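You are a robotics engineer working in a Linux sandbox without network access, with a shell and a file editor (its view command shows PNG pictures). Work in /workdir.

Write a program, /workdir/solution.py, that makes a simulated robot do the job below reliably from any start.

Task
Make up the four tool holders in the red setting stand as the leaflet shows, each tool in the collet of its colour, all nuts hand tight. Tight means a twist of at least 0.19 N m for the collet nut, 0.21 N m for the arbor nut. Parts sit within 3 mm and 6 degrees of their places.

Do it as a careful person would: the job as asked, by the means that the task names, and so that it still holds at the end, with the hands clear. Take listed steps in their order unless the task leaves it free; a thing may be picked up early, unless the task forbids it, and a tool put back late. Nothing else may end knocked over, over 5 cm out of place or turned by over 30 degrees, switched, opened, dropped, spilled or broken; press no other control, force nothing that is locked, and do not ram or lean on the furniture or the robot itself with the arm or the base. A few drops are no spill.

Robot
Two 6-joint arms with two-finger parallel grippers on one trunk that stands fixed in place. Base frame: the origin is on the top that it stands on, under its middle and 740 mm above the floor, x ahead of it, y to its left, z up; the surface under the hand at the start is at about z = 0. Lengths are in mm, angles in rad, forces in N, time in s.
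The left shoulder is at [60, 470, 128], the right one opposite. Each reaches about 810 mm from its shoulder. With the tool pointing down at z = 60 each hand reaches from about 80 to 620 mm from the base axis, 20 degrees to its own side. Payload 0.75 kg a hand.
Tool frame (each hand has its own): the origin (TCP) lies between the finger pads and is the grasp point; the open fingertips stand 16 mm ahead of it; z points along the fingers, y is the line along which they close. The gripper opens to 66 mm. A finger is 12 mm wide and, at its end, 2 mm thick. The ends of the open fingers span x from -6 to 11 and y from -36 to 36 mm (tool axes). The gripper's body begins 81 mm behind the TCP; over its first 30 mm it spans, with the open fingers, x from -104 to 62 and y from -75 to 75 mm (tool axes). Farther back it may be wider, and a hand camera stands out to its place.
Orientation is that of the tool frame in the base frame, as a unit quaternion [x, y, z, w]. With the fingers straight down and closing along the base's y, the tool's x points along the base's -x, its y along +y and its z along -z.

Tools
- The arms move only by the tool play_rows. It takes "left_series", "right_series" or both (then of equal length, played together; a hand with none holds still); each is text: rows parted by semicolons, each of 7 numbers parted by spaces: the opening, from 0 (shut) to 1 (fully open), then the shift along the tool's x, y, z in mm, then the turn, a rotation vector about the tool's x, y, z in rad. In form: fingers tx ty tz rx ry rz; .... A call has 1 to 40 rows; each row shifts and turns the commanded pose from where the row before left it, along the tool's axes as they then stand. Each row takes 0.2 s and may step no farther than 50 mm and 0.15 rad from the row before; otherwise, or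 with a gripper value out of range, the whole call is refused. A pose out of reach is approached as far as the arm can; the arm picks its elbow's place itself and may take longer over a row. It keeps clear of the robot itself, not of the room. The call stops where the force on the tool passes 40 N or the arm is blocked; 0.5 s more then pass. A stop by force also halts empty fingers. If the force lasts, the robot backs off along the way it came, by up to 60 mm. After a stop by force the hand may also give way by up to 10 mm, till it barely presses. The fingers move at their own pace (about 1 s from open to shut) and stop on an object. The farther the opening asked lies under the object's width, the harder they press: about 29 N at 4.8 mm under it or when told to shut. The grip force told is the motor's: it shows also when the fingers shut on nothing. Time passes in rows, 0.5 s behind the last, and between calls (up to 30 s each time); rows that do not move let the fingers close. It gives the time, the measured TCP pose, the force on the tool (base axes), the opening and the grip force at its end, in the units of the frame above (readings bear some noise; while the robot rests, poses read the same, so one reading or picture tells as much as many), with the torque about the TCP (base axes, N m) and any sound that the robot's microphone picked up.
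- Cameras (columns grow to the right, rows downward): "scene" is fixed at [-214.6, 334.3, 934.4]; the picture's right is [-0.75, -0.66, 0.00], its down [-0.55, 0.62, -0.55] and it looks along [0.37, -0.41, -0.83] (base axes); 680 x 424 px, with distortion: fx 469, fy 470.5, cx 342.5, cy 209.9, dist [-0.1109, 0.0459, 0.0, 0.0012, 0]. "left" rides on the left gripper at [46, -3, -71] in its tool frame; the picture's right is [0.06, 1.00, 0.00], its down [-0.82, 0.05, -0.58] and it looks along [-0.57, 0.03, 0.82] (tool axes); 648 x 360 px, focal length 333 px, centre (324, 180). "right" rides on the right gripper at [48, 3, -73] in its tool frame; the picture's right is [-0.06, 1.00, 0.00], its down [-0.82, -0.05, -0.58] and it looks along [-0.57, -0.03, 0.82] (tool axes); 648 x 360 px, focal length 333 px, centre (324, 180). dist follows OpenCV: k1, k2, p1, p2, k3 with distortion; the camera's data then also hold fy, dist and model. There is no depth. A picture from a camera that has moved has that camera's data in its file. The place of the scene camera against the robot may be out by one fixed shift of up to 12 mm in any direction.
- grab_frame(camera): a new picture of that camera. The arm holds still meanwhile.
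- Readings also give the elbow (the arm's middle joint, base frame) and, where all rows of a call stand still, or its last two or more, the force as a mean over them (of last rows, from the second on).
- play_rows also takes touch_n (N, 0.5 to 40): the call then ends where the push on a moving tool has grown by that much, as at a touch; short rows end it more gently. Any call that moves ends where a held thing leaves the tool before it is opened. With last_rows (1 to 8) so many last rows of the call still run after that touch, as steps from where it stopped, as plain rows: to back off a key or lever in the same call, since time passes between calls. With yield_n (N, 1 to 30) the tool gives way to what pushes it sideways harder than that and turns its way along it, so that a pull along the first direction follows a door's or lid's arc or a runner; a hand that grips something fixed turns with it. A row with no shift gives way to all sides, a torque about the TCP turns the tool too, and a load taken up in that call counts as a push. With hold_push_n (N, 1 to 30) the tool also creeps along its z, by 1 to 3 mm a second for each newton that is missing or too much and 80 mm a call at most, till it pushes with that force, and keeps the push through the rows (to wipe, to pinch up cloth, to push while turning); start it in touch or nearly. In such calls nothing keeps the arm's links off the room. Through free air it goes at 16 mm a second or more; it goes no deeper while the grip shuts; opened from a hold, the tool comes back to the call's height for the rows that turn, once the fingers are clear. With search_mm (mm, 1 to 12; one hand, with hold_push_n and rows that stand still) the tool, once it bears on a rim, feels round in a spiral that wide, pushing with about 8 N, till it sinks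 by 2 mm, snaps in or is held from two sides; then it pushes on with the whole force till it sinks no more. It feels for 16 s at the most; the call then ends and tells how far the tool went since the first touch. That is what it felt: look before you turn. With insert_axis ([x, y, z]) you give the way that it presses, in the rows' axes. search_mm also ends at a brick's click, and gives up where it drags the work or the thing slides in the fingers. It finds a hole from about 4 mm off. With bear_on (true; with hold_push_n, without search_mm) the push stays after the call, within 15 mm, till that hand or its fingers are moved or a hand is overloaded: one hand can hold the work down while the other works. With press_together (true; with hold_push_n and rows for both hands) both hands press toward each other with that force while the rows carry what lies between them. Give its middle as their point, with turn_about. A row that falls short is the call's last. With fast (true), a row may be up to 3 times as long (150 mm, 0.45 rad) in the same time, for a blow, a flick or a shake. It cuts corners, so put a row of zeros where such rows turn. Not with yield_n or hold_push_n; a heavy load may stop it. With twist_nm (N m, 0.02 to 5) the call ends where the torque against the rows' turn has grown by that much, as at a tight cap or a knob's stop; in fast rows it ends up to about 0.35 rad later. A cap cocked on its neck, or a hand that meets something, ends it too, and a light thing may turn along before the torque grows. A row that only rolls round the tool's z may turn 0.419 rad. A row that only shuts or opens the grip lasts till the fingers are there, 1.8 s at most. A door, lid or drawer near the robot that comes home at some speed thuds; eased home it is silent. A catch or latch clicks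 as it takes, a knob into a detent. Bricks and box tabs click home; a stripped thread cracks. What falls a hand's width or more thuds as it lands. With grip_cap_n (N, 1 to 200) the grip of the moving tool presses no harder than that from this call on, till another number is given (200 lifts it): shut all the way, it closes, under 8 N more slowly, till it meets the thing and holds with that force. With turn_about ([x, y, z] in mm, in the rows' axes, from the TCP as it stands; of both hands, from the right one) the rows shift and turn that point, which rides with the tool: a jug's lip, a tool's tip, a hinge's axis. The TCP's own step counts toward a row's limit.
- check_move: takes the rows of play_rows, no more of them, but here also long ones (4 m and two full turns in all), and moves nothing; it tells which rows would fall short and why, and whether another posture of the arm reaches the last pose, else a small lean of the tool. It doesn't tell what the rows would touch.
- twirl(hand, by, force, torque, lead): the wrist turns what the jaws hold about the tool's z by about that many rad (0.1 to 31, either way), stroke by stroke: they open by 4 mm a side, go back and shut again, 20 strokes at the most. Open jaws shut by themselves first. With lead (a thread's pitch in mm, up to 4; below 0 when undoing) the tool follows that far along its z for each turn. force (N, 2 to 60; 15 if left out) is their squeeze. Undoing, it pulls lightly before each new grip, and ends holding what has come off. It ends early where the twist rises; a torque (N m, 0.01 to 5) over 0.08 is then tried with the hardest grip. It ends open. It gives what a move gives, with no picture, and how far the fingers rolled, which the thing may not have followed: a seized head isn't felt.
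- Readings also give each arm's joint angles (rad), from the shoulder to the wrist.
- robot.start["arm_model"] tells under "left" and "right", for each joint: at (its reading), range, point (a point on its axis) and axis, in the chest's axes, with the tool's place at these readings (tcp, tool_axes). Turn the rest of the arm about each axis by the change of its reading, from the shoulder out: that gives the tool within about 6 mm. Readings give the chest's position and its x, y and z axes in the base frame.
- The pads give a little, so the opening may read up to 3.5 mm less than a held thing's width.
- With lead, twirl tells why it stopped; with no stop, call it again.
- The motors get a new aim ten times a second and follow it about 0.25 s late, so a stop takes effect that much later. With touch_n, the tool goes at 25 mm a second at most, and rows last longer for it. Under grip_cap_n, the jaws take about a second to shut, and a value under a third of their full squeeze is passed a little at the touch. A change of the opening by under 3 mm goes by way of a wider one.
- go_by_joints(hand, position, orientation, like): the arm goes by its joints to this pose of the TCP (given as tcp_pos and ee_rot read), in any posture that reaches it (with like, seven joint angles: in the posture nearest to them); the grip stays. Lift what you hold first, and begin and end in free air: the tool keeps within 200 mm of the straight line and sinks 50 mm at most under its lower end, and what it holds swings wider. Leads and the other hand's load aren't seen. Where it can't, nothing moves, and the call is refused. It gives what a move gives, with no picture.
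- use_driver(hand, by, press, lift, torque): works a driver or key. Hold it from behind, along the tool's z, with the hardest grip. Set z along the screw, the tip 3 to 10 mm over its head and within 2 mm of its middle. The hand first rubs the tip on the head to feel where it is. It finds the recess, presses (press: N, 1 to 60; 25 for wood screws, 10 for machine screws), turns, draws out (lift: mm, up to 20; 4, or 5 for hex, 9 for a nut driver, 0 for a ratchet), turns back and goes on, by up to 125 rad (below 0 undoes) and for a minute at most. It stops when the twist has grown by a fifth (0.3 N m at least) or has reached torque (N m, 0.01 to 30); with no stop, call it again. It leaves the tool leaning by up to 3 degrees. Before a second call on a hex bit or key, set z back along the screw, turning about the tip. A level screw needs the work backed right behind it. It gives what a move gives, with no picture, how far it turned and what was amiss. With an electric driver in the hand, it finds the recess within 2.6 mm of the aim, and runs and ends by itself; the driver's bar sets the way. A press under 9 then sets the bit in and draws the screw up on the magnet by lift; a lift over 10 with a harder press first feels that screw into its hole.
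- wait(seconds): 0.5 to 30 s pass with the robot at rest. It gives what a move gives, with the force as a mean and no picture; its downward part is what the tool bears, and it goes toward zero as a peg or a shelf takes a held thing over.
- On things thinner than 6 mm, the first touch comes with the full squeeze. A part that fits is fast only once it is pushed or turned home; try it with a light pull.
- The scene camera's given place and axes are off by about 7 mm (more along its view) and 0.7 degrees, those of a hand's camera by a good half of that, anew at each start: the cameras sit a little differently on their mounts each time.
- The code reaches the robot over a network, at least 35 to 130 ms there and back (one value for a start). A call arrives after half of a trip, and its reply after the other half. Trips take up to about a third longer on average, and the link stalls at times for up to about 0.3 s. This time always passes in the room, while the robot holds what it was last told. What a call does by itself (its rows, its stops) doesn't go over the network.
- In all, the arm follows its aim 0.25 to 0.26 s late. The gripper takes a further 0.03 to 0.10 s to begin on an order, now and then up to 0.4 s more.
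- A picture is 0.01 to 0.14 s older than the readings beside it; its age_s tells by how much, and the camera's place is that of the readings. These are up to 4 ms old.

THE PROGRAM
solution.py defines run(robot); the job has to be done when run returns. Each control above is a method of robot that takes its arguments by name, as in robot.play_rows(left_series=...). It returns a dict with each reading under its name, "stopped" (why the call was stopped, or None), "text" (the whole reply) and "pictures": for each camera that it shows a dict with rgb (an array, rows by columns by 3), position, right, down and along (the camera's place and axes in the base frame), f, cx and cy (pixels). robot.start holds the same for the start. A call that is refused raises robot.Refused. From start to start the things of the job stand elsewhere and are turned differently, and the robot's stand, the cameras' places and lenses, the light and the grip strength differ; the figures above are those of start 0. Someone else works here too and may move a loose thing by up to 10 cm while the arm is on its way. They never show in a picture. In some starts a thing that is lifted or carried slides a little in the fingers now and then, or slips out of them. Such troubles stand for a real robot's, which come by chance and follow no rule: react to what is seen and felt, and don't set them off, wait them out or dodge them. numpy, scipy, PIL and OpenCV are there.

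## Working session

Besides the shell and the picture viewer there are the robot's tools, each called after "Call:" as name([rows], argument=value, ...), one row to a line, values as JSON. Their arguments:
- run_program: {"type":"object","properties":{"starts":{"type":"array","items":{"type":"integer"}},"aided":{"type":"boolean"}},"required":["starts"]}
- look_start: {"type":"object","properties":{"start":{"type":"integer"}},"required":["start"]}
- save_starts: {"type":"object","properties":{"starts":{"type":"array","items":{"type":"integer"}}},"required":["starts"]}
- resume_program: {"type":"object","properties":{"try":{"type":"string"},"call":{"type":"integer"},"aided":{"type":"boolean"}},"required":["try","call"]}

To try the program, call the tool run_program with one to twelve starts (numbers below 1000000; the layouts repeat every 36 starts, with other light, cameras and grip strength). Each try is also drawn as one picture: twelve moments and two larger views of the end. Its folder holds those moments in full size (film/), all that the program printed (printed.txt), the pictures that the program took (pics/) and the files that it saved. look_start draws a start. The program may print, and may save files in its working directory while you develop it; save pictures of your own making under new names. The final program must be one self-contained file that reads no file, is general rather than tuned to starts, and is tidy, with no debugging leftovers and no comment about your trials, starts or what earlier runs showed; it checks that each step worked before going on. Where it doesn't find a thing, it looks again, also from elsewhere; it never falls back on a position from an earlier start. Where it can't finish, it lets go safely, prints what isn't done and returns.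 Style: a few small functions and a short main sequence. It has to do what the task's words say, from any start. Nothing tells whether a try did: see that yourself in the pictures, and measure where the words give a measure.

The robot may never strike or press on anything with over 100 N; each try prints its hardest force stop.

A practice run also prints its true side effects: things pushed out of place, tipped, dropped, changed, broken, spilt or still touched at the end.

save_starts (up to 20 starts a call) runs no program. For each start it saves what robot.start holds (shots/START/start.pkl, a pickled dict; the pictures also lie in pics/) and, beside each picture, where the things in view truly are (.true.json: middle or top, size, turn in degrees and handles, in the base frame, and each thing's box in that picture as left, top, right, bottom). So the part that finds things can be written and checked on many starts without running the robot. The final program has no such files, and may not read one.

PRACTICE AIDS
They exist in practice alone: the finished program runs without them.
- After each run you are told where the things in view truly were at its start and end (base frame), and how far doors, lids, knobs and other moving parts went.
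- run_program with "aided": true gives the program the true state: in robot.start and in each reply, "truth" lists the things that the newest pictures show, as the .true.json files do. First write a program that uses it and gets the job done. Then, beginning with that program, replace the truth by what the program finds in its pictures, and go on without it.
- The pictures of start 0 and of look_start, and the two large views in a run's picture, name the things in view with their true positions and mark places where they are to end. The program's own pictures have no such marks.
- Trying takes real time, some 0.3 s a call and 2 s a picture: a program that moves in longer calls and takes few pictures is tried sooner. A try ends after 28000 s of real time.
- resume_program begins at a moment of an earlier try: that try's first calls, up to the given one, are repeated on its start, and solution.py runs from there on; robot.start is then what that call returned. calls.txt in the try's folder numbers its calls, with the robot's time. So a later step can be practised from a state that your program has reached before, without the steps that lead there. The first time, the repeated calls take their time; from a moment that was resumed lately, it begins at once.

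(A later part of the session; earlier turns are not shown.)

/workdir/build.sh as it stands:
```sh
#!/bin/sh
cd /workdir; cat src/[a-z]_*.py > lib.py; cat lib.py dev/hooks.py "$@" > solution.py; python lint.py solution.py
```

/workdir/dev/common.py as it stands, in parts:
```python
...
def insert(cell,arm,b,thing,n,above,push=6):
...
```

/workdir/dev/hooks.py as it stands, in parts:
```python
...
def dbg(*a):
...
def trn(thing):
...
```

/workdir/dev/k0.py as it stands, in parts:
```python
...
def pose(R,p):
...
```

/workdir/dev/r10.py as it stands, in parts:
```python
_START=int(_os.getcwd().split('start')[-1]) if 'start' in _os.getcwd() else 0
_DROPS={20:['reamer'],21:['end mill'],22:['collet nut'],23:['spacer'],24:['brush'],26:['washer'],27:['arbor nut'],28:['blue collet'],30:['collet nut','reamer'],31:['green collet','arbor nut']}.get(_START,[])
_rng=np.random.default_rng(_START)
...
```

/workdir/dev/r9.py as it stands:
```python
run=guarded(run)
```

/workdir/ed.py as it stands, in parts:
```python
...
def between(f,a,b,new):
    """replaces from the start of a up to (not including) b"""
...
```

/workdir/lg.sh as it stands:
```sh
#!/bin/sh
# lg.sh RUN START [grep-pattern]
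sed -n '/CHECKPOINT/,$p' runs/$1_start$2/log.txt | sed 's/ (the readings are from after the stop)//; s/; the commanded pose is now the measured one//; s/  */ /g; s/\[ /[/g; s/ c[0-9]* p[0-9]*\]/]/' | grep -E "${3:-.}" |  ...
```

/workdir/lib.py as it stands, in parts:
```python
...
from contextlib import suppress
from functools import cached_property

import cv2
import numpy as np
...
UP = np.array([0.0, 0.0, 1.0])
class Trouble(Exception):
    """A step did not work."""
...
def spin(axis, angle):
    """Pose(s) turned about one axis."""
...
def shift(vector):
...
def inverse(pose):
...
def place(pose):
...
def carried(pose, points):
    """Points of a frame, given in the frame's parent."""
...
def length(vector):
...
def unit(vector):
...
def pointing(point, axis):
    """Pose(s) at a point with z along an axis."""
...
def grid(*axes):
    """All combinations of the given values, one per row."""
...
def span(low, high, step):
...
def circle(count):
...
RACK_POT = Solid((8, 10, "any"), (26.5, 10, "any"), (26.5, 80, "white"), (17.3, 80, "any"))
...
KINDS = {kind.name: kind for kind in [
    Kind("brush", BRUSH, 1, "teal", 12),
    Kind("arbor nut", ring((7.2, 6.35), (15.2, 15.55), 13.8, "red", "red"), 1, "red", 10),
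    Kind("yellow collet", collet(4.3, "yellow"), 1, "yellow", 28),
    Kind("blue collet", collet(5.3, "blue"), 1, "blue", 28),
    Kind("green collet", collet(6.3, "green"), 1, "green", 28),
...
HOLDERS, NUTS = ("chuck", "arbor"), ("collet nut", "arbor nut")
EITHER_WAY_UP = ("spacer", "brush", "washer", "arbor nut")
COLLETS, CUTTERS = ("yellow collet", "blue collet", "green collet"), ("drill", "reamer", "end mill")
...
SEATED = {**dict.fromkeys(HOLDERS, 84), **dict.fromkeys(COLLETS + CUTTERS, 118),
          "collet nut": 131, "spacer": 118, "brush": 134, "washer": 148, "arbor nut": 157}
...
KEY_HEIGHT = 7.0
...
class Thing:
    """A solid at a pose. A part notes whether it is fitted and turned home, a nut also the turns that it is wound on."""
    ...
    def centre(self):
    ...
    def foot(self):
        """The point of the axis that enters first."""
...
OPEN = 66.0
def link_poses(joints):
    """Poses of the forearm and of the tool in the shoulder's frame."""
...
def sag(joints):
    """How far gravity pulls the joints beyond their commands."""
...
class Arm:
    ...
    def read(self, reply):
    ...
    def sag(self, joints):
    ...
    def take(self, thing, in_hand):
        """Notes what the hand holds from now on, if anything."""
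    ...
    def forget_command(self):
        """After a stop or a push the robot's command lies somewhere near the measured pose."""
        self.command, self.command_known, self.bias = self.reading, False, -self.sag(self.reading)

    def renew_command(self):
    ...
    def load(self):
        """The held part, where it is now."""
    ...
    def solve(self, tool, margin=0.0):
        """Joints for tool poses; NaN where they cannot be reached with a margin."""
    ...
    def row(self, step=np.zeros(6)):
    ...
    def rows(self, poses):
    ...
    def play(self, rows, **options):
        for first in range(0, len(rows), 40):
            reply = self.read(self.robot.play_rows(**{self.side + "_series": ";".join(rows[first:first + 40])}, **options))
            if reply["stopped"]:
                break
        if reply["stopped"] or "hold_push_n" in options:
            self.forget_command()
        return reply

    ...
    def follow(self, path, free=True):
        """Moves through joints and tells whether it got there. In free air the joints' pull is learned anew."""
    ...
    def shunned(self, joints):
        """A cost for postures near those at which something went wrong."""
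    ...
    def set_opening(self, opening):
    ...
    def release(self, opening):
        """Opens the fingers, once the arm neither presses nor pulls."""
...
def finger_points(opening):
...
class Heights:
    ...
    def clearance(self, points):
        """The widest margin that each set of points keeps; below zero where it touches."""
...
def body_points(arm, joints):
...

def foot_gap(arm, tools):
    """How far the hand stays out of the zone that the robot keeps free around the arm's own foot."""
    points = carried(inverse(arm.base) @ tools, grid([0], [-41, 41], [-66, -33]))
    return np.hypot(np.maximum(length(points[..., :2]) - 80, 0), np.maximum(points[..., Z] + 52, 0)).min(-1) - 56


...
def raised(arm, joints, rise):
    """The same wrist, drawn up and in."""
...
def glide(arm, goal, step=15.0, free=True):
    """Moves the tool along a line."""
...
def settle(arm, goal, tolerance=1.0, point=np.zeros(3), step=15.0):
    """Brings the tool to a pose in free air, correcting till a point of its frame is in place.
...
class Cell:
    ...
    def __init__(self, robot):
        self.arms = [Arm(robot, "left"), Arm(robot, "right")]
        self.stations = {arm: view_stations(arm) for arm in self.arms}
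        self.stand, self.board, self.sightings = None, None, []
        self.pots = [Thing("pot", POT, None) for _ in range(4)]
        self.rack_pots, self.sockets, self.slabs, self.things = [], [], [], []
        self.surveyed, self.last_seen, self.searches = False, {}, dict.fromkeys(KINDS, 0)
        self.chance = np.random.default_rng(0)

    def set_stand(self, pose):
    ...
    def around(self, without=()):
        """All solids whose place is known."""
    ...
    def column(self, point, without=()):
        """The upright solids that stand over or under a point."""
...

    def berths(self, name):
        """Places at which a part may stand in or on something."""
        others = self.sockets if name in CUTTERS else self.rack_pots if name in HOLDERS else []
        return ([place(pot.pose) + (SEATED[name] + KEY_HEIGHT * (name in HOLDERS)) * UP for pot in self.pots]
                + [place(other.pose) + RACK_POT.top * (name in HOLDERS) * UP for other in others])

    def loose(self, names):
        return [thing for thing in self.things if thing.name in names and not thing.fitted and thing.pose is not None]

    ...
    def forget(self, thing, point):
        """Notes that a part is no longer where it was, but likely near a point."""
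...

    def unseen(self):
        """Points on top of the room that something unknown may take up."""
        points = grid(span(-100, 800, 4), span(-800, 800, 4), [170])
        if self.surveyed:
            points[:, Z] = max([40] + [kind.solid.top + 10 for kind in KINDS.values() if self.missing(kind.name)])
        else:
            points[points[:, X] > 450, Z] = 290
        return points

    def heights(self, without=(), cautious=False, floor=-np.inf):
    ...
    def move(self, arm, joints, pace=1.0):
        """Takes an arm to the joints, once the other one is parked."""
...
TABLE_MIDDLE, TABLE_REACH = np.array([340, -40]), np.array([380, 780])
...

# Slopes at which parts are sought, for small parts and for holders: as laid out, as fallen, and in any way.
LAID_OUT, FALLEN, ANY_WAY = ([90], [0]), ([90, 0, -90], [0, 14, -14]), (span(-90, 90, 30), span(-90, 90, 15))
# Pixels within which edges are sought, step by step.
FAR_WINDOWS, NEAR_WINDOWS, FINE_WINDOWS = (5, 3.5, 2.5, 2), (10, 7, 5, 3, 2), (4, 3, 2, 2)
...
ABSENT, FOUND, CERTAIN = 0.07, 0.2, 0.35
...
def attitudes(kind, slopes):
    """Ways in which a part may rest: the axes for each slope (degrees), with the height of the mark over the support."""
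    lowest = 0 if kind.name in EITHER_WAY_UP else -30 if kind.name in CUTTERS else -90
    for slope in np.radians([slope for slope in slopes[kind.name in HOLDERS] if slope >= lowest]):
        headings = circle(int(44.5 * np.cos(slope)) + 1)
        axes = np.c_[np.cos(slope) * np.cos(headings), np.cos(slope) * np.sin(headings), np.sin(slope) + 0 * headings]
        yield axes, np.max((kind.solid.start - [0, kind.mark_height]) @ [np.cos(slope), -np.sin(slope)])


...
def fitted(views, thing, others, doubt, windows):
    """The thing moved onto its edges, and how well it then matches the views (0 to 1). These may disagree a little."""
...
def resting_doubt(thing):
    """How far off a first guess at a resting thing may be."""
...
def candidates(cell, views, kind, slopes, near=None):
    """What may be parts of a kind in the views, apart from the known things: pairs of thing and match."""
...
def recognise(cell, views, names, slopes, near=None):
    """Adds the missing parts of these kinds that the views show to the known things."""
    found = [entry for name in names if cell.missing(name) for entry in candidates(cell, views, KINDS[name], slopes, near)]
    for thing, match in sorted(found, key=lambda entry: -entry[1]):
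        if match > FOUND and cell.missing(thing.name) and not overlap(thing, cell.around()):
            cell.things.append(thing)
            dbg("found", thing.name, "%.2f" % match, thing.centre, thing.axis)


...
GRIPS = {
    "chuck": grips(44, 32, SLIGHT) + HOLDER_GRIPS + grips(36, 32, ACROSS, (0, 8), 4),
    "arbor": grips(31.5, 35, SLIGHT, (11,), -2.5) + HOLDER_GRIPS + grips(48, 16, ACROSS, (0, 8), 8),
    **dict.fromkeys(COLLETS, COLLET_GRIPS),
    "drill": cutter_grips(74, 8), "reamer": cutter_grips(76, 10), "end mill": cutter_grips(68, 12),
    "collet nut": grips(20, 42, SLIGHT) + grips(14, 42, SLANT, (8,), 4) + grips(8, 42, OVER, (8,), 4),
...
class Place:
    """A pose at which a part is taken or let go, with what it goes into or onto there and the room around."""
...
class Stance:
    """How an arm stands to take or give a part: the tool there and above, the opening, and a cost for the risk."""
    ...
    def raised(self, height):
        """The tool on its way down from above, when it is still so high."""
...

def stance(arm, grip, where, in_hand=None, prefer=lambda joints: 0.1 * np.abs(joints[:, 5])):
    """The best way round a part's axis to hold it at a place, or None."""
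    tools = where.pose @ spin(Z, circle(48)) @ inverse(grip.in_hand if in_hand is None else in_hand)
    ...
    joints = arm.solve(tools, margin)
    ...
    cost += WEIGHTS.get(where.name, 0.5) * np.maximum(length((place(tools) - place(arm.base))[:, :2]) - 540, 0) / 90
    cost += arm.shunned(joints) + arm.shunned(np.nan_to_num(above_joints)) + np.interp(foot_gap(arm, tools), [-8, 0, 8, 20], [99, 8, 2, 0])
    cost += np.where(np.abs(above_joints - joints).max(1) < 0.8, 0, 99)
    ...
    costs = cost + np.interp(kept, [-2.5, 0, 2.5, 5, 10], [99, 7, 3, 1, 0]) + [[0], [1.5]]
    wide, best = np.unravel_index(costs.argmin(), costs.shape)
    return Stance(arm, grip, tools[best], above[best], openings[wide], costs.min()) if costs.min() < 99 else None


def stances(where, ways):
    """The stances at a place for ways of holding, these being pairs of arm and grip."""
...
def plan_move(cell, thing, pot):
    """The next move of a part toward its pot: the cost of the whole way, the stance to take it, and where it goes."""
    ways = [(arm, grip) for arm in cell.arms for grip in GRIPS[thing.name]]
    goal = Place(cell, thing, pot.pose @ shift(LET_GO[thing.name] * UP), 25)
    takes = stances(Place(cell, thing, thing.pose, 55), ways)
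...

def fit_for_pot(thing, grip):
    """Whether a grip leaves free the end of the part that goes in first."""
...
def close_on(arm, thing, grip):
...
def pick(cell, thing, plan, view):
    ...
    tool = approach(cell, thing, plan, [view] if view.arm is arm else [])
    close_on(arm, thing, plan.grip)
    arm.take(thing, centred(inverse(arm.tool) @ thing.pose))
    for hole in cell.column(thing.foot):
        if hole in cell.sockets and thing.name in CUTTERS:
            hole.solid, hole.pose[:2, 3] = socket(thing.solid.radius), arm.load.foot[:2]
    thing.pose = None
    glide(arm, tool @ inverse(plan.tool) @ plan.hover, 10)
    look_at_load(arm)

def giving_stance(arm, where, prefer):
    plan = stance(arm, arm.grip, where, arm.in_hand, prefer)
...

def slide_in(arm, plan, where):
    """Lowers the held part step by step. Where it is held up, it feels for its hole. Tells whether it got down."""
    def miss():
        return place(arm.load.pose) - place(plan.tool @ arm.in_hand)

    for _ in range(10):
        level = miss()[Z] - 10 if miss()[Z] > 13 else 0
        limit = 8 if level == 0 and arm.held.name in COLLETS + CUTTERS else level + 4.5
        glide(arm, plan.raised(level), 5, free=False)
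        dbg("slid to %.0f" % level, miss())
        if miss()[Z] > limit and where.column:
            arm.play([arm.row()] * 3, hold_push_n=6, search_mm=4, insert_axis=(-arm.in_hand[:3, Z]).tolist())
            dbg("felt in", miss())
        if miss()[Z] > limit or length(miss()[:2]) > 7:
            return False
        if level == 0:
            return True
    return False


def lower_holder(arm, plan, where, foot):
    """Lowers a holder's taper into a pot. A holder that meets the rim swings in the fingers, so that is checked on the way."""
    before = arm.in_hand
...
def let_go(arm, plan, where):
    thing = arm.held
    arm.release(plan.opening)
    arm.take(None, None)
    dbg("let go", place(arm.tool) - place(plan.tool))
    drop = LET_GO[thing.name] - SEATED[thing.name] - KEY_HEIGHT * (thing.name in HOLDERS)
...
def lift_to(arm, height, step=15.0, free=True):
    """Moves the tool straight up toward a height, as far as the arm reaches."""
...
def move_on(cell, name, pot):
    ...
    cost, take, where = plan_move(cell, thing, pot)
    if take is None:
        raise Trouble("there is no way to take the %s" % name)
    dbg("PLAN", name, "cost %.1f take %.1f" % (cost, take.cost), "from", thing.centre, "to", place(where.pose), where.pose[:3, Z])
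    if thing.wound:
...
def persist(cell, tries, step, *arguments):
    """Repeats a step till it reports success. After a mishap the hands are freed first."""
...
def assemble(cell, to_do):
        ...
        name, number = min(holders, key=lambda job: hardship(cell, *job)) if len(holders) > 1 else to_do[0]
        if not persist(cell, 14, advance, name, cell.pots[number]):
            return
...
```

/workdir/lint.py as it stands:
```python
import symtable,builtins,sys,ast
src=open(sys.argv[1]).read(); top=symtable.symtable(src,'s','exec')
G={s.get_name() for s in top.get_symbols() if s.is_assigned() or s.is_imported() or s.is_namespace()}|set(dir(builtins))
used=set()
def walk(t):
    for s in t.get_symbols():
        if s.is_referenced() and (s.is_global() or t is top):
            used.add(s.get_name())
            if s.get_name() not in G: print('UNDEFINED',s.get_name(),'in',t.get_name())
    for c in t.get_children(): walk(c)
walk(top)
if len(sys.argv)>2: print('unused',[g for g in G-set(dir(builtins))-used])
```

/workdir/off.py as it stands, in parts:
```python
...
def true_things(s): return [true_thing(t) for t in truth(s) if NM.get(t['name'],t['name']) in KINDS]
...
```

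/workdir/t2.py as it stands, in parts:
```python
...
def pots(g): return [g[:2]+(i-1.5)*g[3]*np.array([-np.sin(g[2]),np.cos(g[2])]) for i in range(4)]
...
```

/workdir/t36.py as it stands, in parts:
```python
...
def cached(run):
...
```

```bash
cd /workdir; cat > tmp/e69.py <<'E'
import sys; sys.path.insert(0,'.'); from ed import *
# command after a stop
sub('d','''        """After a stop or a push the robot's command lies somewhere near the measured pose."""
        self.command, self.command_known, self.bias = self.reading, False, -self.sag(self.reading)
''','''        """After a stop or a push the robot's command is about the one that holds the arm where it is."""
        self.command_known, self.bias = False, -self.sag(self.reading)
        self.command = self.reading + self.bias
''')
sub('d','''            reply = self.read(self.robot.play_rows(**{self.side + "_series": ";".join(rows[first:first + 40])}, **options))
''','''            try:
                reply = self.read(self.robot.play_rows(**{self.side + "_series": ";".join(rows[first:first + 40])}, **options))
            except self.robot.Refused as refusal:
                self.forget_command()
                raise Trouble("a move of the %s arm was refused" % self.side) from refusal
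''')
sub('e','''def foot_gap(arm, tools):
    """How far the hand stays out of the zone that the robot keeps free around the arm's own foot."""
    points = carried(inverse(arm.base) @ tools, grid([0], [-41, 41], [-66, -33]))
''','''def foot_gap(arm, joints):
    """How far the commanded hand stays out of the zone that the robot keeps free around the arm's own foot."""
    points = carried(link_poses(joints - arm.offsets - sag(joints))[1], grid([0], [-41, 41], [-66, -33]))
''')
sub('i','''def stance(arm, grip, where''','''def awkwardness(arm, joints):
    """A cost for postures near earlier mishaps or near the arm's own foot."""
    joints = np.nan_to_num(joints)
    return arm.shunned(joints) + np.interp(foot_gap(arm, joints), [-6, 2, 8, 20], [99, 8, 2, 0])


def body_risk(arm, heights, joints):
    return np.interp(heights.clearance(body_points(arm, joints)), [0, 2.5, 5, 10, 15, 25], [99, 9, 4, 1.5, 0.5, 0])


def finger_risk(heights, tools, opening):
    return np.interp(heights.clearance(carried(tools, finger_points(opening))), [-2.5, 0, 2.5, 5, 10], [99, 7, 3, 1, 0])


def stance(arm, grip, where''')
between('i','    cost += arm.shunned(joints) + arm.shunned(np.nan','    wide, best =','''    cost += awkwardness(arm, joints) + awkwardness(arm, above_joints) + body_risk(arm, where.heights, joints)
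    cost += np.where(np.abs(above_joints - joints).max(1) < 0.8, 0, 99)
    openings = np.minimum(grip.width + np.array([16, 7]), OPEN)
    costs = cost + [finger_risk(where.heights, tools, opening) for opening in openings] + [[0], [1.5]]
''')
sub('i','''def fit_for_pot(''','''def pushing_tools(thing, way, support):
    """Poses of the shut hand, leaning in many ways, with the fingertips just behind a thing."""
    skin = thing.skin() - thing.centre
    behind = (skin @ way)[np.abs(skin @ np.cross(UP, way)) < 8].min()
    back, bearing, lean, roll = grid([6, 12, 20], circle(8), [0.1, 0.4, 0.7, 1.0], circle(8)).T
    tips = thing.centre + (behind - back)[:, None] * way + (support - thing.centre[Z]) / 2 * UP
    return shift(tips) @ spin(Z, bearing) @ spin(Y, np.pi - lean) @ spin(Z, roll) @ shift(-16 * UP)


def shoves(cell, thing):
    """Yields ways to push a part to where it is easier to take: the cost, the stance behind it, and the push."""
    support, distance = cell.support(thing.centre), 40 + thing.solid.bound / 1.5
    before, after = (cell.heights(without, floor=support + 1) for without in ([], [thing]))
    fixtures = cell.heights(cell.loose(KINDS), floor=support + 1)
    for way in spin(Z, circle(16))[:, :3, X]:
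        steps = shift(span(15, distance, 10)[:, None] * way + 3 * UP)
        if fixtures.clearance(carried(steps, thing.skin()[::10])).min() < 0:
            continue
        tools, push = pushing_tools(thing, way, support), shift(distance * way)
        for arm in cell.arms:
            start, end, above = (arm.solve(motion @ tools, 0.05) for motion in (np.eye(4), push, shift(55 * UP)))
            reached = (np.abs(np.c_[end - start, above - start]) < 0.8).all(1)
            if reached.any():
                poses, start, end, above = tools[reached], start[reached], end[reached], above[reached]
                cost = sum(awkwardness(arm, joints) + body_risk(arm, before, joints) for joints in (start, end, above))
                cost += finger_risk(before, poses, 0) + finger_risk(after, push @ poses, 0) + 3 * poses[:, Z, Z] + 0.3 * np.abs(start[:, 3])
                if cost.min() < 99:
                    takes = stances(Place(cell, thing, push @ thing.pose, 55), ways_to_hold(cell, thing))
                    then = min([take.cost for take in takes.values()], default=60 - length(place(push @ thing.pose) - place(arm.base)) / 10)
                    tool = poses[cost.argmin()]
                    yield cost.min() + then - 4 * abs(way @ thing.axis), Stance(arm, None, tool, shift(55 * UP) @ tool, 0.0, cost.min()), push


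def ways_to_hold(cell, thing):
    return [(arm, grip) for arm in cell.arms for grip in GRIPS[thing.name]]


def fit_for_pot(''')
sub('i','''    ways = [(arm, grip) for arm in cell.arms for grip in GRIPS[thing.name]]
    goal''','''    ways = ways_to_hold(cell, thing)
    goal''')
# slide in
between('j','def slide_in(','def lower_holder(','''def slide_in(arm, plan, where):
    """Lowers the held part step by step. Where it is held up, it feels for its hole. Tells whether it got down."""
    def miss():
        return place(arm.load.pose) - place(plan.tool @ arm.in_hand)

    down = 8 if arm.held.name in COLLETS + CUTTERS else 4.5
    for _ in range(10):
        level = miss()[Z] - 10 if miss()[Z] > 13 else 0
        glide(arm, plan.raised(level), 5, free=False)
        dbg("slid to %.0f" % level, miss())
        if miss()[Z] > max(level + 4.5, down) and where.column:
            arm.play([arm.row()] * 3, hold_push_n=6, search_mm=4, insert_axis=(-arm.in_hand[:3, Z]).tolist())
            dbg("felt in", miss())
            level = level if miss()[Z] > down else 0
        if miss()[Z] > max(level + 4.5, down) or miss()[Z] < -8 or length(miss()[:2]) > (7 if level else 13):
            return False
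        if level == 0:
            return True
    return False


''')
sub('j','''    arm.release(plan.opening)
    arm.take(None, None)
    dbg("let go"''','''    arm.release(plan.opening + 2 * max(0, length((place(arm.tool) - place(plan.tool))[:2]) - 3))
    arm.take(None, None)
    dbg("let go"''')
# attempts and shove
sub('f','''        self.surveyed, self.last_seen, self.searches = False, {}, dict.fromkeys(KINDS, 0)
''','''        self.surveyed, self.last_seen, self.searches = False, {}, dict.fromkeys(KINDS, 0)
        self.vain_tries = []
''')
sub('f','''    def unseen(self):''','''    def tries_at(self, thing):
        """How often it was tried in vain to take a part from where this one is."""
        return sum(length(point - thing.centre) < 25 for point in self.vain_tries)

    def unseen(self):''')
sub('h','if match > FOUND and cell.missing','if match > FOUND + 0.03 * min(cell.tries_at(thing), 3) and cell.missing')
sub('h','''# Slopes at which parts are sought, for small parts and for holders: as laid out, as fallen, and in any way.
LAID_OUT, FALLEN, ANY_WAY = ([90], [0]), ([90, 0, -90], [0, 14, -14]), (span(-90, 90, 30), span(-90, 90, 15))
''','''# Slopes at which short parts, cutters and holders are sought: as laid out, as fallen, and in any way.
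LAID_OUT = [90], [90], [0]
FALLEN = [90, 0, -90], [90, 0, 14, -14], [0, 14, -14]
ANY_WAY = span(-90, 90, 30), span(-30, 90, 12), span(-90, 90, 15)
''')
sub('h','''    lowest = 0 if kind.name in EITHER_WAY_UP else -30 if kind.name in CUTTERS else -90
    for slope in np.radians([slope for slope in slopes[kind.name in HOLDERS] if slope >= lowest]):
''','''    slopes = slopes[2 if kind.name in HOLDERS else 1 if kind.name in CUTTERS else 0]
    for slope in np.radians([slope for slope in slopes if slope >= 0 or kind.name not in EITHER_WAY_UP]):
''')
sub('h','span(-30, 90, 12)','span(-30, 90, 10)')
sub('j','''    close_on(arm, thing, plan.grip)
    arm.take(thing''','''    try:
        close_on(arm, thing, plan.grip)
    except Trouble:
        cell.forget(thing, thing.centre)
        raise
    cell.vain_tries.clear()
    arm.take(thing''')
sub('j','''def giving_stance(''','''def shove(cell, thing):
    """Pushes a part that cannot be taken where it lies, with the shut fingers. It is then sought anew."""
    _, plan, push = min(shoves(cell, thing), key=lambda option: option[0], default=(None, None, None))
    if plan is None:
        cell.forget(thing, thing.centre)
        raise Trouble("there is no way to take the %s" % thing.name)
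    dbg("SHOVE", thing.name, plan.arm.side, "cost %.1f" % plan.cost, place(push), "tool", place(plan.tool), plan.tool[:3, Z])
    cell.move(plan.arm, plan.arm.solve(plan.hover))
    plan.arm.set_opening(0)
    cell.forget(thing, place(push) + thing.centre)
    if settle(plan.arm, plan.tool, 2.0, step=8) < 8:
        glide(plan.arm, push @ plan.tool, 5, free=False)
        glide(plan.arm, shift(-10 * unit(place(push))) @ push @ plan.tool, 5)
    lift_to(plan.arm, plan.hover[Z, 3], 10)
    trn(thing)


def giving_stance(''')
sub('j','''    if take is None:
        raise Trouble("there is no way to take the %s" % name)
    dbg("PLAN"''','''    cell.vain_tries.append(thing.centre)
    if take is None or cell.tries_at(thing) % 4 == 0 and not cell.column(thing.foot, [thing]):
        return shove(cell, thing)
    dbg("PLAN"''')
sub('j','persist(cell, 14, advance','persist(cell, 25, advance')
E
python tmp/e69.py; ./build.sh dev/r9.py; cat t59.py; ./lg.sh 027 25 "look chuck" 200 | tail -2;  ./lg.sh 027 25 "TRUE .*chuck" 200 | tail -1
```

```text
UNDEFINED self in top
UNDEFINED self in top
UNDEFINED points in top
# planner on fallen parts
from t36 import *
import multiprocessing as mp, collections
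def one(run):
    cell,sv,_=cached(run); rng=np.random.default_rng(int(run.split('start')[1])); out=[]
    T=true_things(int(run.split('start')[1])%36)
    for name,slope in [('drill',0),('reamer',0),('end mill',0),('blue collet',8),('blue collet',-90),('collet nut',0),('collet nut',-90),('spacer',0),('brush',0),('arbor nut',0),('washer',0)]:
        k=[j[0] for j in LEAFLET].index(name); cell.things=[]
        for n,p in LEAFLET[:k]:
            t=Thing(n,KINDS[n].solid,cell.pots[p].pose@shift(SEATED[n]*UP)); t.fitted=True; cell.things.append(t)
        later={j[0] for j in LEAFLET[k+1:]}-{name}; cell.things+=[t for t in T if t.name in later]; H=cell.heights(); so=KINDS[name].solid
        for _ in range(5):
            while True:
                c=np.r_[rng.uniform([100,-450],[480,350]),0]; a=rng.uniform(0,6.3); s=np.radians(slope)
                t=Thing(name,so,pointing(c,[np.cos(s)*np.cos(a),np.cos(s)*np.sin(a),np.sin(s)])@shift(-so.middle*UP)); t.pose=shift((cell.support(c)-t.underside()-0.5)*UP)@t.pose
                if H.clearance(t.skin()[None]+1.5*UP)[0]>=0 and len(set(cell.on_board(t.skin())))==1: break
            cell.things.append(t); cost,take,where=plan_move(cell,t,cell.pots[LEAFLET[k][1]]); cell.things.remove(t)
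            out.append((name,slope,cost,t.centre,t.axis,run))
    return out
if __name__=='__main__':
    with mp.Pool(2) as P: R=sum(P.map(one,['023_start%d'%s for s in (9,13,14,15,16,17)],1),[])
    for key in dict.fromkeys(r[:2] for r in R):
        own=[r for r in R if r[:2]==key]; c=np.array([r[2] for r in own]); print(key,'no way',np.isinf(c).sum(),'of',len(c),'far',(c>43).sum()-np.isinf(c).sum(),'median',np.median(c).round(1),[(r[5][9:],r[3].round()) for r in own if np.isinf(r[2])][:4])
[527.2] look chuck pic [76] match 0.48 [0.15 -0.23 0.01] at [22.25 345. 21.62] [0.97 -0.02 0.23]
[533.6] look chuck pic [77] match 0.51 [-0.38 -0.42 0.11] at [21.88 344.58 21.67] [0.97 -0.02 0.22]
[533.6] TRUE collet chuck [19.0, 343.0, 20.0] yaw -80.0 tilt 76 [-26.0, 66.0]
```

```bash
cd /workdir; cat > t76.py <<'E'
from t36 import *
for run,name,p,ax in [('027_start28','green collet',[192.5,-551,10.3],[.89,-.45,.08]),('027_start25','chuck',[22,345,21.6],[.97,-.02,.22]),('027_start29','chuck',None,[-.95,-.32,0.01]),('027_start25','yellow collet',None,None)]:
    cell,sv,views=cached(run); so=KINDS[name].solid
    if p is None and ax: p=np.array([101.5,331,22.5])-so.middle*np.array(ax)
    if ax is None:
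        seek=candidates(cell,sv,KINDS[name],FALLEN); t=seek[0][0]; print(seek[0][1],t.centre,t.axis)
    else: t=Thing(name,so,pointing(np.array(p,float),unit(np.array(ax))))
    T=true_things(int(run.split('start')[1])%36); cell.things=[t]+[x for x in T if x.name not in HOLDERS+COLLETS]
    t0=time.time(); c,take,where=plan_move(cell,t,cell.pots[1]); print(run,name,'plan',c,take and (take.cost,take.grip.height,take.grip.tilt,foot_gap(take.arm,take.arm.solve(np.array([take.tool,take.hover])))),'%.1fs'%(time.time()-t0)); t0=time.time()
    for c,s,push in sorted(shoves(cell,t),key=lambda e:e[0])[:3]: print('   %.1f %.1f'%(c,s.cost),s.arm.side,place(push),place(s.tool),s.tool[:3,Z])
    print('   %.1fs'%(time.time()-t0))
cell,sv,views=cached('027_start29')
for t,m in candidates(cell,sv,KINDS['chuck'],LAID_OUT): print('%.2f'%m,t.centre,t.axis)
print([place(p.pose) for p in cell.rack_pots])
E
python t76.py
```

```text
027_start28 green collet plan inf None 0.5s
   4.7 -2.3 right [-54.01   0.     0.  ] [ 254.19 -565.89   18.06] [-0.46  0.46 -0.76]
   6.3 2.3 right [ 49.9  -20.67   0.  ] [ 172.6  -554.44   18.06] [ 0.    0.64 -0.76]
   9.5 6.3 right [ 38.19 -38.19   0.  ] [ 184.37 -535.44   20.56] [-0.28  0.28 -0.92]
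   1.8s
027_start25 chuck plan inf None 0.6s
   1.6 -1.3 left [-84.5   0.    0. ] [ 99.57 334.84  22.24] [ 0.    0.64 -0.76]
   4.7 2.1 left [ 78.07 -32.34   0.  ] [-43.17 358.91  22.24] [ 0.    0.64 -0.76]
   10.6 -2.2 left [84.5  0.   0. ] [-67.13 334.84  22.24] [ 0.    0.64 -0.76]
   1.7s
027_start29 chuck plan 27.921703088957337 (np.float64(18.969415805105122), 36, np.float64(-1.0471975511965976), array([ 1.97, 24.63])) 3.1s
   19.6 15.6 left [-84.5   0.    0. ] [149.86 321.47  19.89] [ 0.6   0.6  -0.54]
   98.9 98.4 left [ -0.  -84.5   0. ] [101.48 339.87  19.89] [ 0.    0.84 -0.54]
   1.0s
0.45002393565093796 [ 305.82 -177.86   12.66] [ 0.07 -1.    0.03]
027_start25 yellow collet plan 15.947373996673292 (np.float64(8.084875060075603), 26, np.float64(-1.5707963267948966), array([221.48, 224.01])) 2.9s
   3.8 -3.0 right [-54.01   0.     0.  ] [ 340.42 -177.86   22.25] [-0.1  0.  -1. ]
   4.4 -2.0 right [49.9  20.67  0.  ] [ 271.73 -192.64   22.25] [ 0.07  0.07 -1.  ]
   4.9 -3.0 right [54.01  0.    0.  ] [ 272.49 -178.98   22.25] [ 0.07  0.07 -1.  ]
   1.0s
0.44 [393.01 277.02  18.55] [-0.78 -0.62 -0.  ]
0.28 [145.4  250.5   20.35] [ 0.2  -0.98  0.02]
0.22 [100.68 332.22  22.84] [-0.91 -0.41 -0.01]
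0.18 [156.37 215.45  23.27] [-0.34  0.94 -0.02]
0.17 [ 96.79 336.47  22.03] [-0.87 -0.49 -0.01]
0.10 [ 329.47 -462.98   46.4 ] [ 0.96 -0.26  0.  ]
0.07 [105.02 326.79  23.2 ] [-1.    0.08  0.02]
0.03 [ 326.58 -340.31   46.09] [ 0.11  0.99 -0.01]
0.00 [ 395.03 -352.02   47.2 ] [ 0.17 -0.99 -0.01]
0.00 [ 331.29 -306.94   46.05] [-0.21 -0.98 -0.02]
[array([212., 240.,   0.]), array([200.25, 329.23,   0.  ]), array([301.23, 251.75,   0.  ]), array([289.48, 340.98,   0.  ])]
```

```bash
cd /workdir; cat > tmp/e70.py <<'E'
import sys; sys.path.insert(0,'.'); from ed import *
between('f','    def berths(','    def loose(','''    def berths(self, name):
        """Places at which a part may stand in or on something. A holder may also hang between two pots of the rack."""
        berths = [place(pot.pose) + (SEATED[name] + KEY_HEIGHT * (name in HOLDERS)) * UP for pot in self.pots]
        if name in HOLDERS:
            berths += [place(a.pose + b.pose) / 2 + RACK_POT.top * UP for a, b in combinations_with_replacement(self.rack_pots, 2)]
        return berths + [place(hole.pose) for hole in self.sockets if name in CUTTERS]

''')
sub('a','from functools import cached_property\n','from functools import cached_property\nfrom itertools import combinations_with_replacement\n')
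sub('i','''        if fixtures.clearance(carried(steps, thing.skin()[::10])).min() < 0:
''','''        outward = np.any(np.abs((thing.centre + distance * way)[:2] - TABLE_MIDDLE) > TABLE_REACH - 90)
        if outward or fixtures.clearance(carried(steps, thing.skin()[::10])).min() < 0:
''')
E
python tmp/e70.py; ./build.sh dev/r9.py; python t76.py | tail -22
```

```text
UNDEFINED self in top
UNDEFINED self in top
UNDEFINED points in top
   96.9 97.4 left [ 59.75 -59.75   0.  ] [ -6.56 353.17  18.64] [ 0.    0.84 -0.54]
   0.9s
027_start29 chuck plan 27.921703088957337 (np.float64(18.969415805105122), 36, np.float64(-1.0471975511965976), array([ 1.97, 24.63])) 2.6s
   98.9 98.4 left [ -0.  -84.5   0. ] [101.48 339.87  19.89] [ 0.    0.84 -0.54]
   0.5s
0.45002393565093796 [ 305.82 -177.86   12.66] [ 0.07 -1.    0.03]
027_start25 yellow collet plan 15.947373996673292 (np.float64(8.084875060075603), 26, np.float64(-1.5707963267948966), array([221.48, 224.01])) 2.6s
   3.8 -3.0 right [-54.01   0.     0.  ] [ 340.42 -177.86   22.25] [-0.1  0.  -1. ]
   4.4 -2.0 right [49.9  20.67  0.  ] [ 271.73 -192.64   22.25] [ 0.07  0.07 -1.  ]
   4.9 -3.0 right [54.01  0.    0.  ] [ 272.49 -178.98   22.25] [ 0.07  0.07 -1.  ]
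   0.8s
0.44 [393.01 277.02  18.55] [-0.78 -0.62 -0.  ]
0.43 [246.06 328.34  72.23] [0. 0. 1.]
0.28 [145.4  250.5   20.35] [ 0.2  -0.98  0.02]
0.22 [100.68 332.22  22.84] [-0.91 -0.41 -0.01]
0.18 [156.37 215.45  23.27] [-0.34  0.94 -0.02]
0.17 [ 96.79 336.47  22.03] [-0.87 -0.49 -0.01]
0.10 [ 329.47 -462.98   46.4 ] [ 0.96 -0.26  0.  ]
0.07 [105.02 326.79  23.2 ] [-1.    0.08  0.02]
0.03 [ 326.58 -340.31   46.09] [ 0.11  0.99 -0.01]
0.00 [ 395.03 -352.02   47.2 ] [ 0.17 -0.99 -0.01]
[array([212., 240.,   0.]), array([200.25, 329.23,   0.  ]), array([301.23, 251.75,   0.  ]), array([289.48, 340.98,   0.  ])]
```

```bash
cd /workdir; cat > tmp/e71.py <<'E'
import sys; sys.path.insert(0,'.'); from ed import *
sub('i','''        outward = np.any(np.abs((thing.centre + distance * way)[:2] - TABLE_MIDDLE) > TABLE_REACH - 90)
        if outward or''','''        outward = np.any(np.abs(offset + distance * way[:2]) > np.maximum(TABLE_REACH - [50, 90], np.abs(offset) + 1))
        if outward or''')
sub('i','''    support, distance = cell.support(thing.centre), 40 + thing.solid.bound / 1.5
''','''    support, distance, offset = cell.support(thing.centre), 40 + thing.solid.bound / 1.5, thing.centre[:2] - TABLE_MIDDLE
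''')
E
python tmp/e71.py; ./build.sh dev/r9.py; python t76.py | head -12
cat > t77.py <<'E'
# rescoring of the follow-up benchmark with the present lib
from t36 import *
import multiprocessing as mp
R=pickle.load(open('tmp/follow.pkl','rb'))
def work(run):
    cell,sv,views=cached(run); out=[]
    for r,n,name,pt,there,C in R:
        if r!=run: continue
        for pose,m,lab in C:
            if m>0.2 or lab=='T':
                t=Thing(name,KINDS[name].solid,pose); out.append((run,n,name,m,lab,fitted(views[n:n+2],t,cell.around(),resting_doubt(t),FAR_WINDOWS)[1]))
    return out
if __name__=='__main__':
    F=sum(mp.Pool(2).map(work,sorted({r[0] for r in R}),1),[])
    print('X',[(e[0][4:],e[1],e[2],round(e[5],2)) for e in sorted([e for e in F if e[4] in 'ox'],key=lambda e:-e[5])[:12]])
    T={}
    for e in F:
        if e[4]=='T': T[e[:3]]=max(T.get(e[:3],0),e[5])
    print('T',[(k[2],round(v,2)) for k,v in sorted(T.items(),key=lambda e:e[1])[:24]],len(T))
E
python t77.py | sed 's/np.float64//g'
```

```text
UNDEFINED self in top
UNDEFINED self in top
UNDEFINED points in top
027_start28 green collet plan inf None 0.3s
   4.7 -2.3 right [-54.01   0.     0.  ] [ 254.19 -565.89   18.06] [-0.46  0.46 -0.76]
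   6.3 2.3 right [ 49.9  -20.67   0.  ] [ 172.6  -554.44   18.06] [ 0.    0.64 -0.76]
   9.5 6.3 right [ 38.19 -38.19   0.  ] [ 184.37 -535.44   20.56] [-0.28  0.28 -0.92]
   1.4s
027_start25 chuck plan inf None 0.5s
   4.7 2.1 left [ 78.07 -32.34   0.  ] [-43.17 358.91  22.24] [ 0.    0.64 -0.76]
   10.6 -2.2 left [84.5  0.   0. ] [-67.13 334.84  22.24] [ 0.    0.64 -0.76]
   96.9 97.4 left [ 59.75 -59.75   0.  ] [ -6.56 353.17  18.64] [ 0.    0.84 -0.54]
   1.3s
027_start29 chuck plan 27.921703088957337 (np.float64(18.969415805105122), 36, np.float64(-1.0471975511965976), array([ 1.97, 24.63])) 2.6s
   19.6 15.6 left [-84.5   0.    0. ] [149.86 321.47  19.89] [ 0.6   0.6  -0.54]
X [('start27', 210, 'arbor nut', (0.61)), ('start27', 210, 'arbor nut', (0.37)), ('start27', 210, 'arbor nut', (0.29)), ('start27', 210, 'arbor nut', (0.29)), ('start27', 210, 'arbor nut', (0.25)), ('start27', 210, 'arbor nut', (0.23)), ('start24', 117, 'drill', (0.2)), ('start27', 210, 'arbor nut', (0.17)), ('start24', 117, 'drill', (0.16)), ('start14', 105, 'drill', (0.14)), ('start21', 163, 'end mill', (0.14)), ('start22', 104, 'drill', (0.13))]
T [('reamer', (0.06)), ('arbor', (0.07)), ('arbor', (0.08)), ('arbor', (0.14)), ('chuck', (0.19)), ('arbor', (0.24)), ('chuck', (0.25)), ('arbor', (0.25)), ('arbor', (0.25)), ('arbor', (0.26)), ('arbor', (0.27)), ('drill', (0.27)), ('reamer', (0.3)), ('drill', (0.3)), ('drill', (0.3)), ('arbor', (0.31)), ('drill', (0.31)), ('drill', (0.31)), ('arbor', (0.32)), ('drill', (0.32)), ('arbor', (0.33)), ('arbor', (0.34)), ('chuck', (0.34)), ('reamer', (0.35))] 75
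```

```bash
cd /workdir; sed -i "s/28:\['blue collet'\],//" dev/r10.py; ./build.sh dev/r10.py; free -m; df -h . | tail -1
```

```text
UNDEFINED self in top
UNDEFINED self in top
UNDEFINED points in top
               total        used        free      shared  buff/cache   available
Mem:            3984         376        1928          13        1936        3608
Swap:              0           0           0
/dev/vda        252G  5.4G   76G   7% /
```

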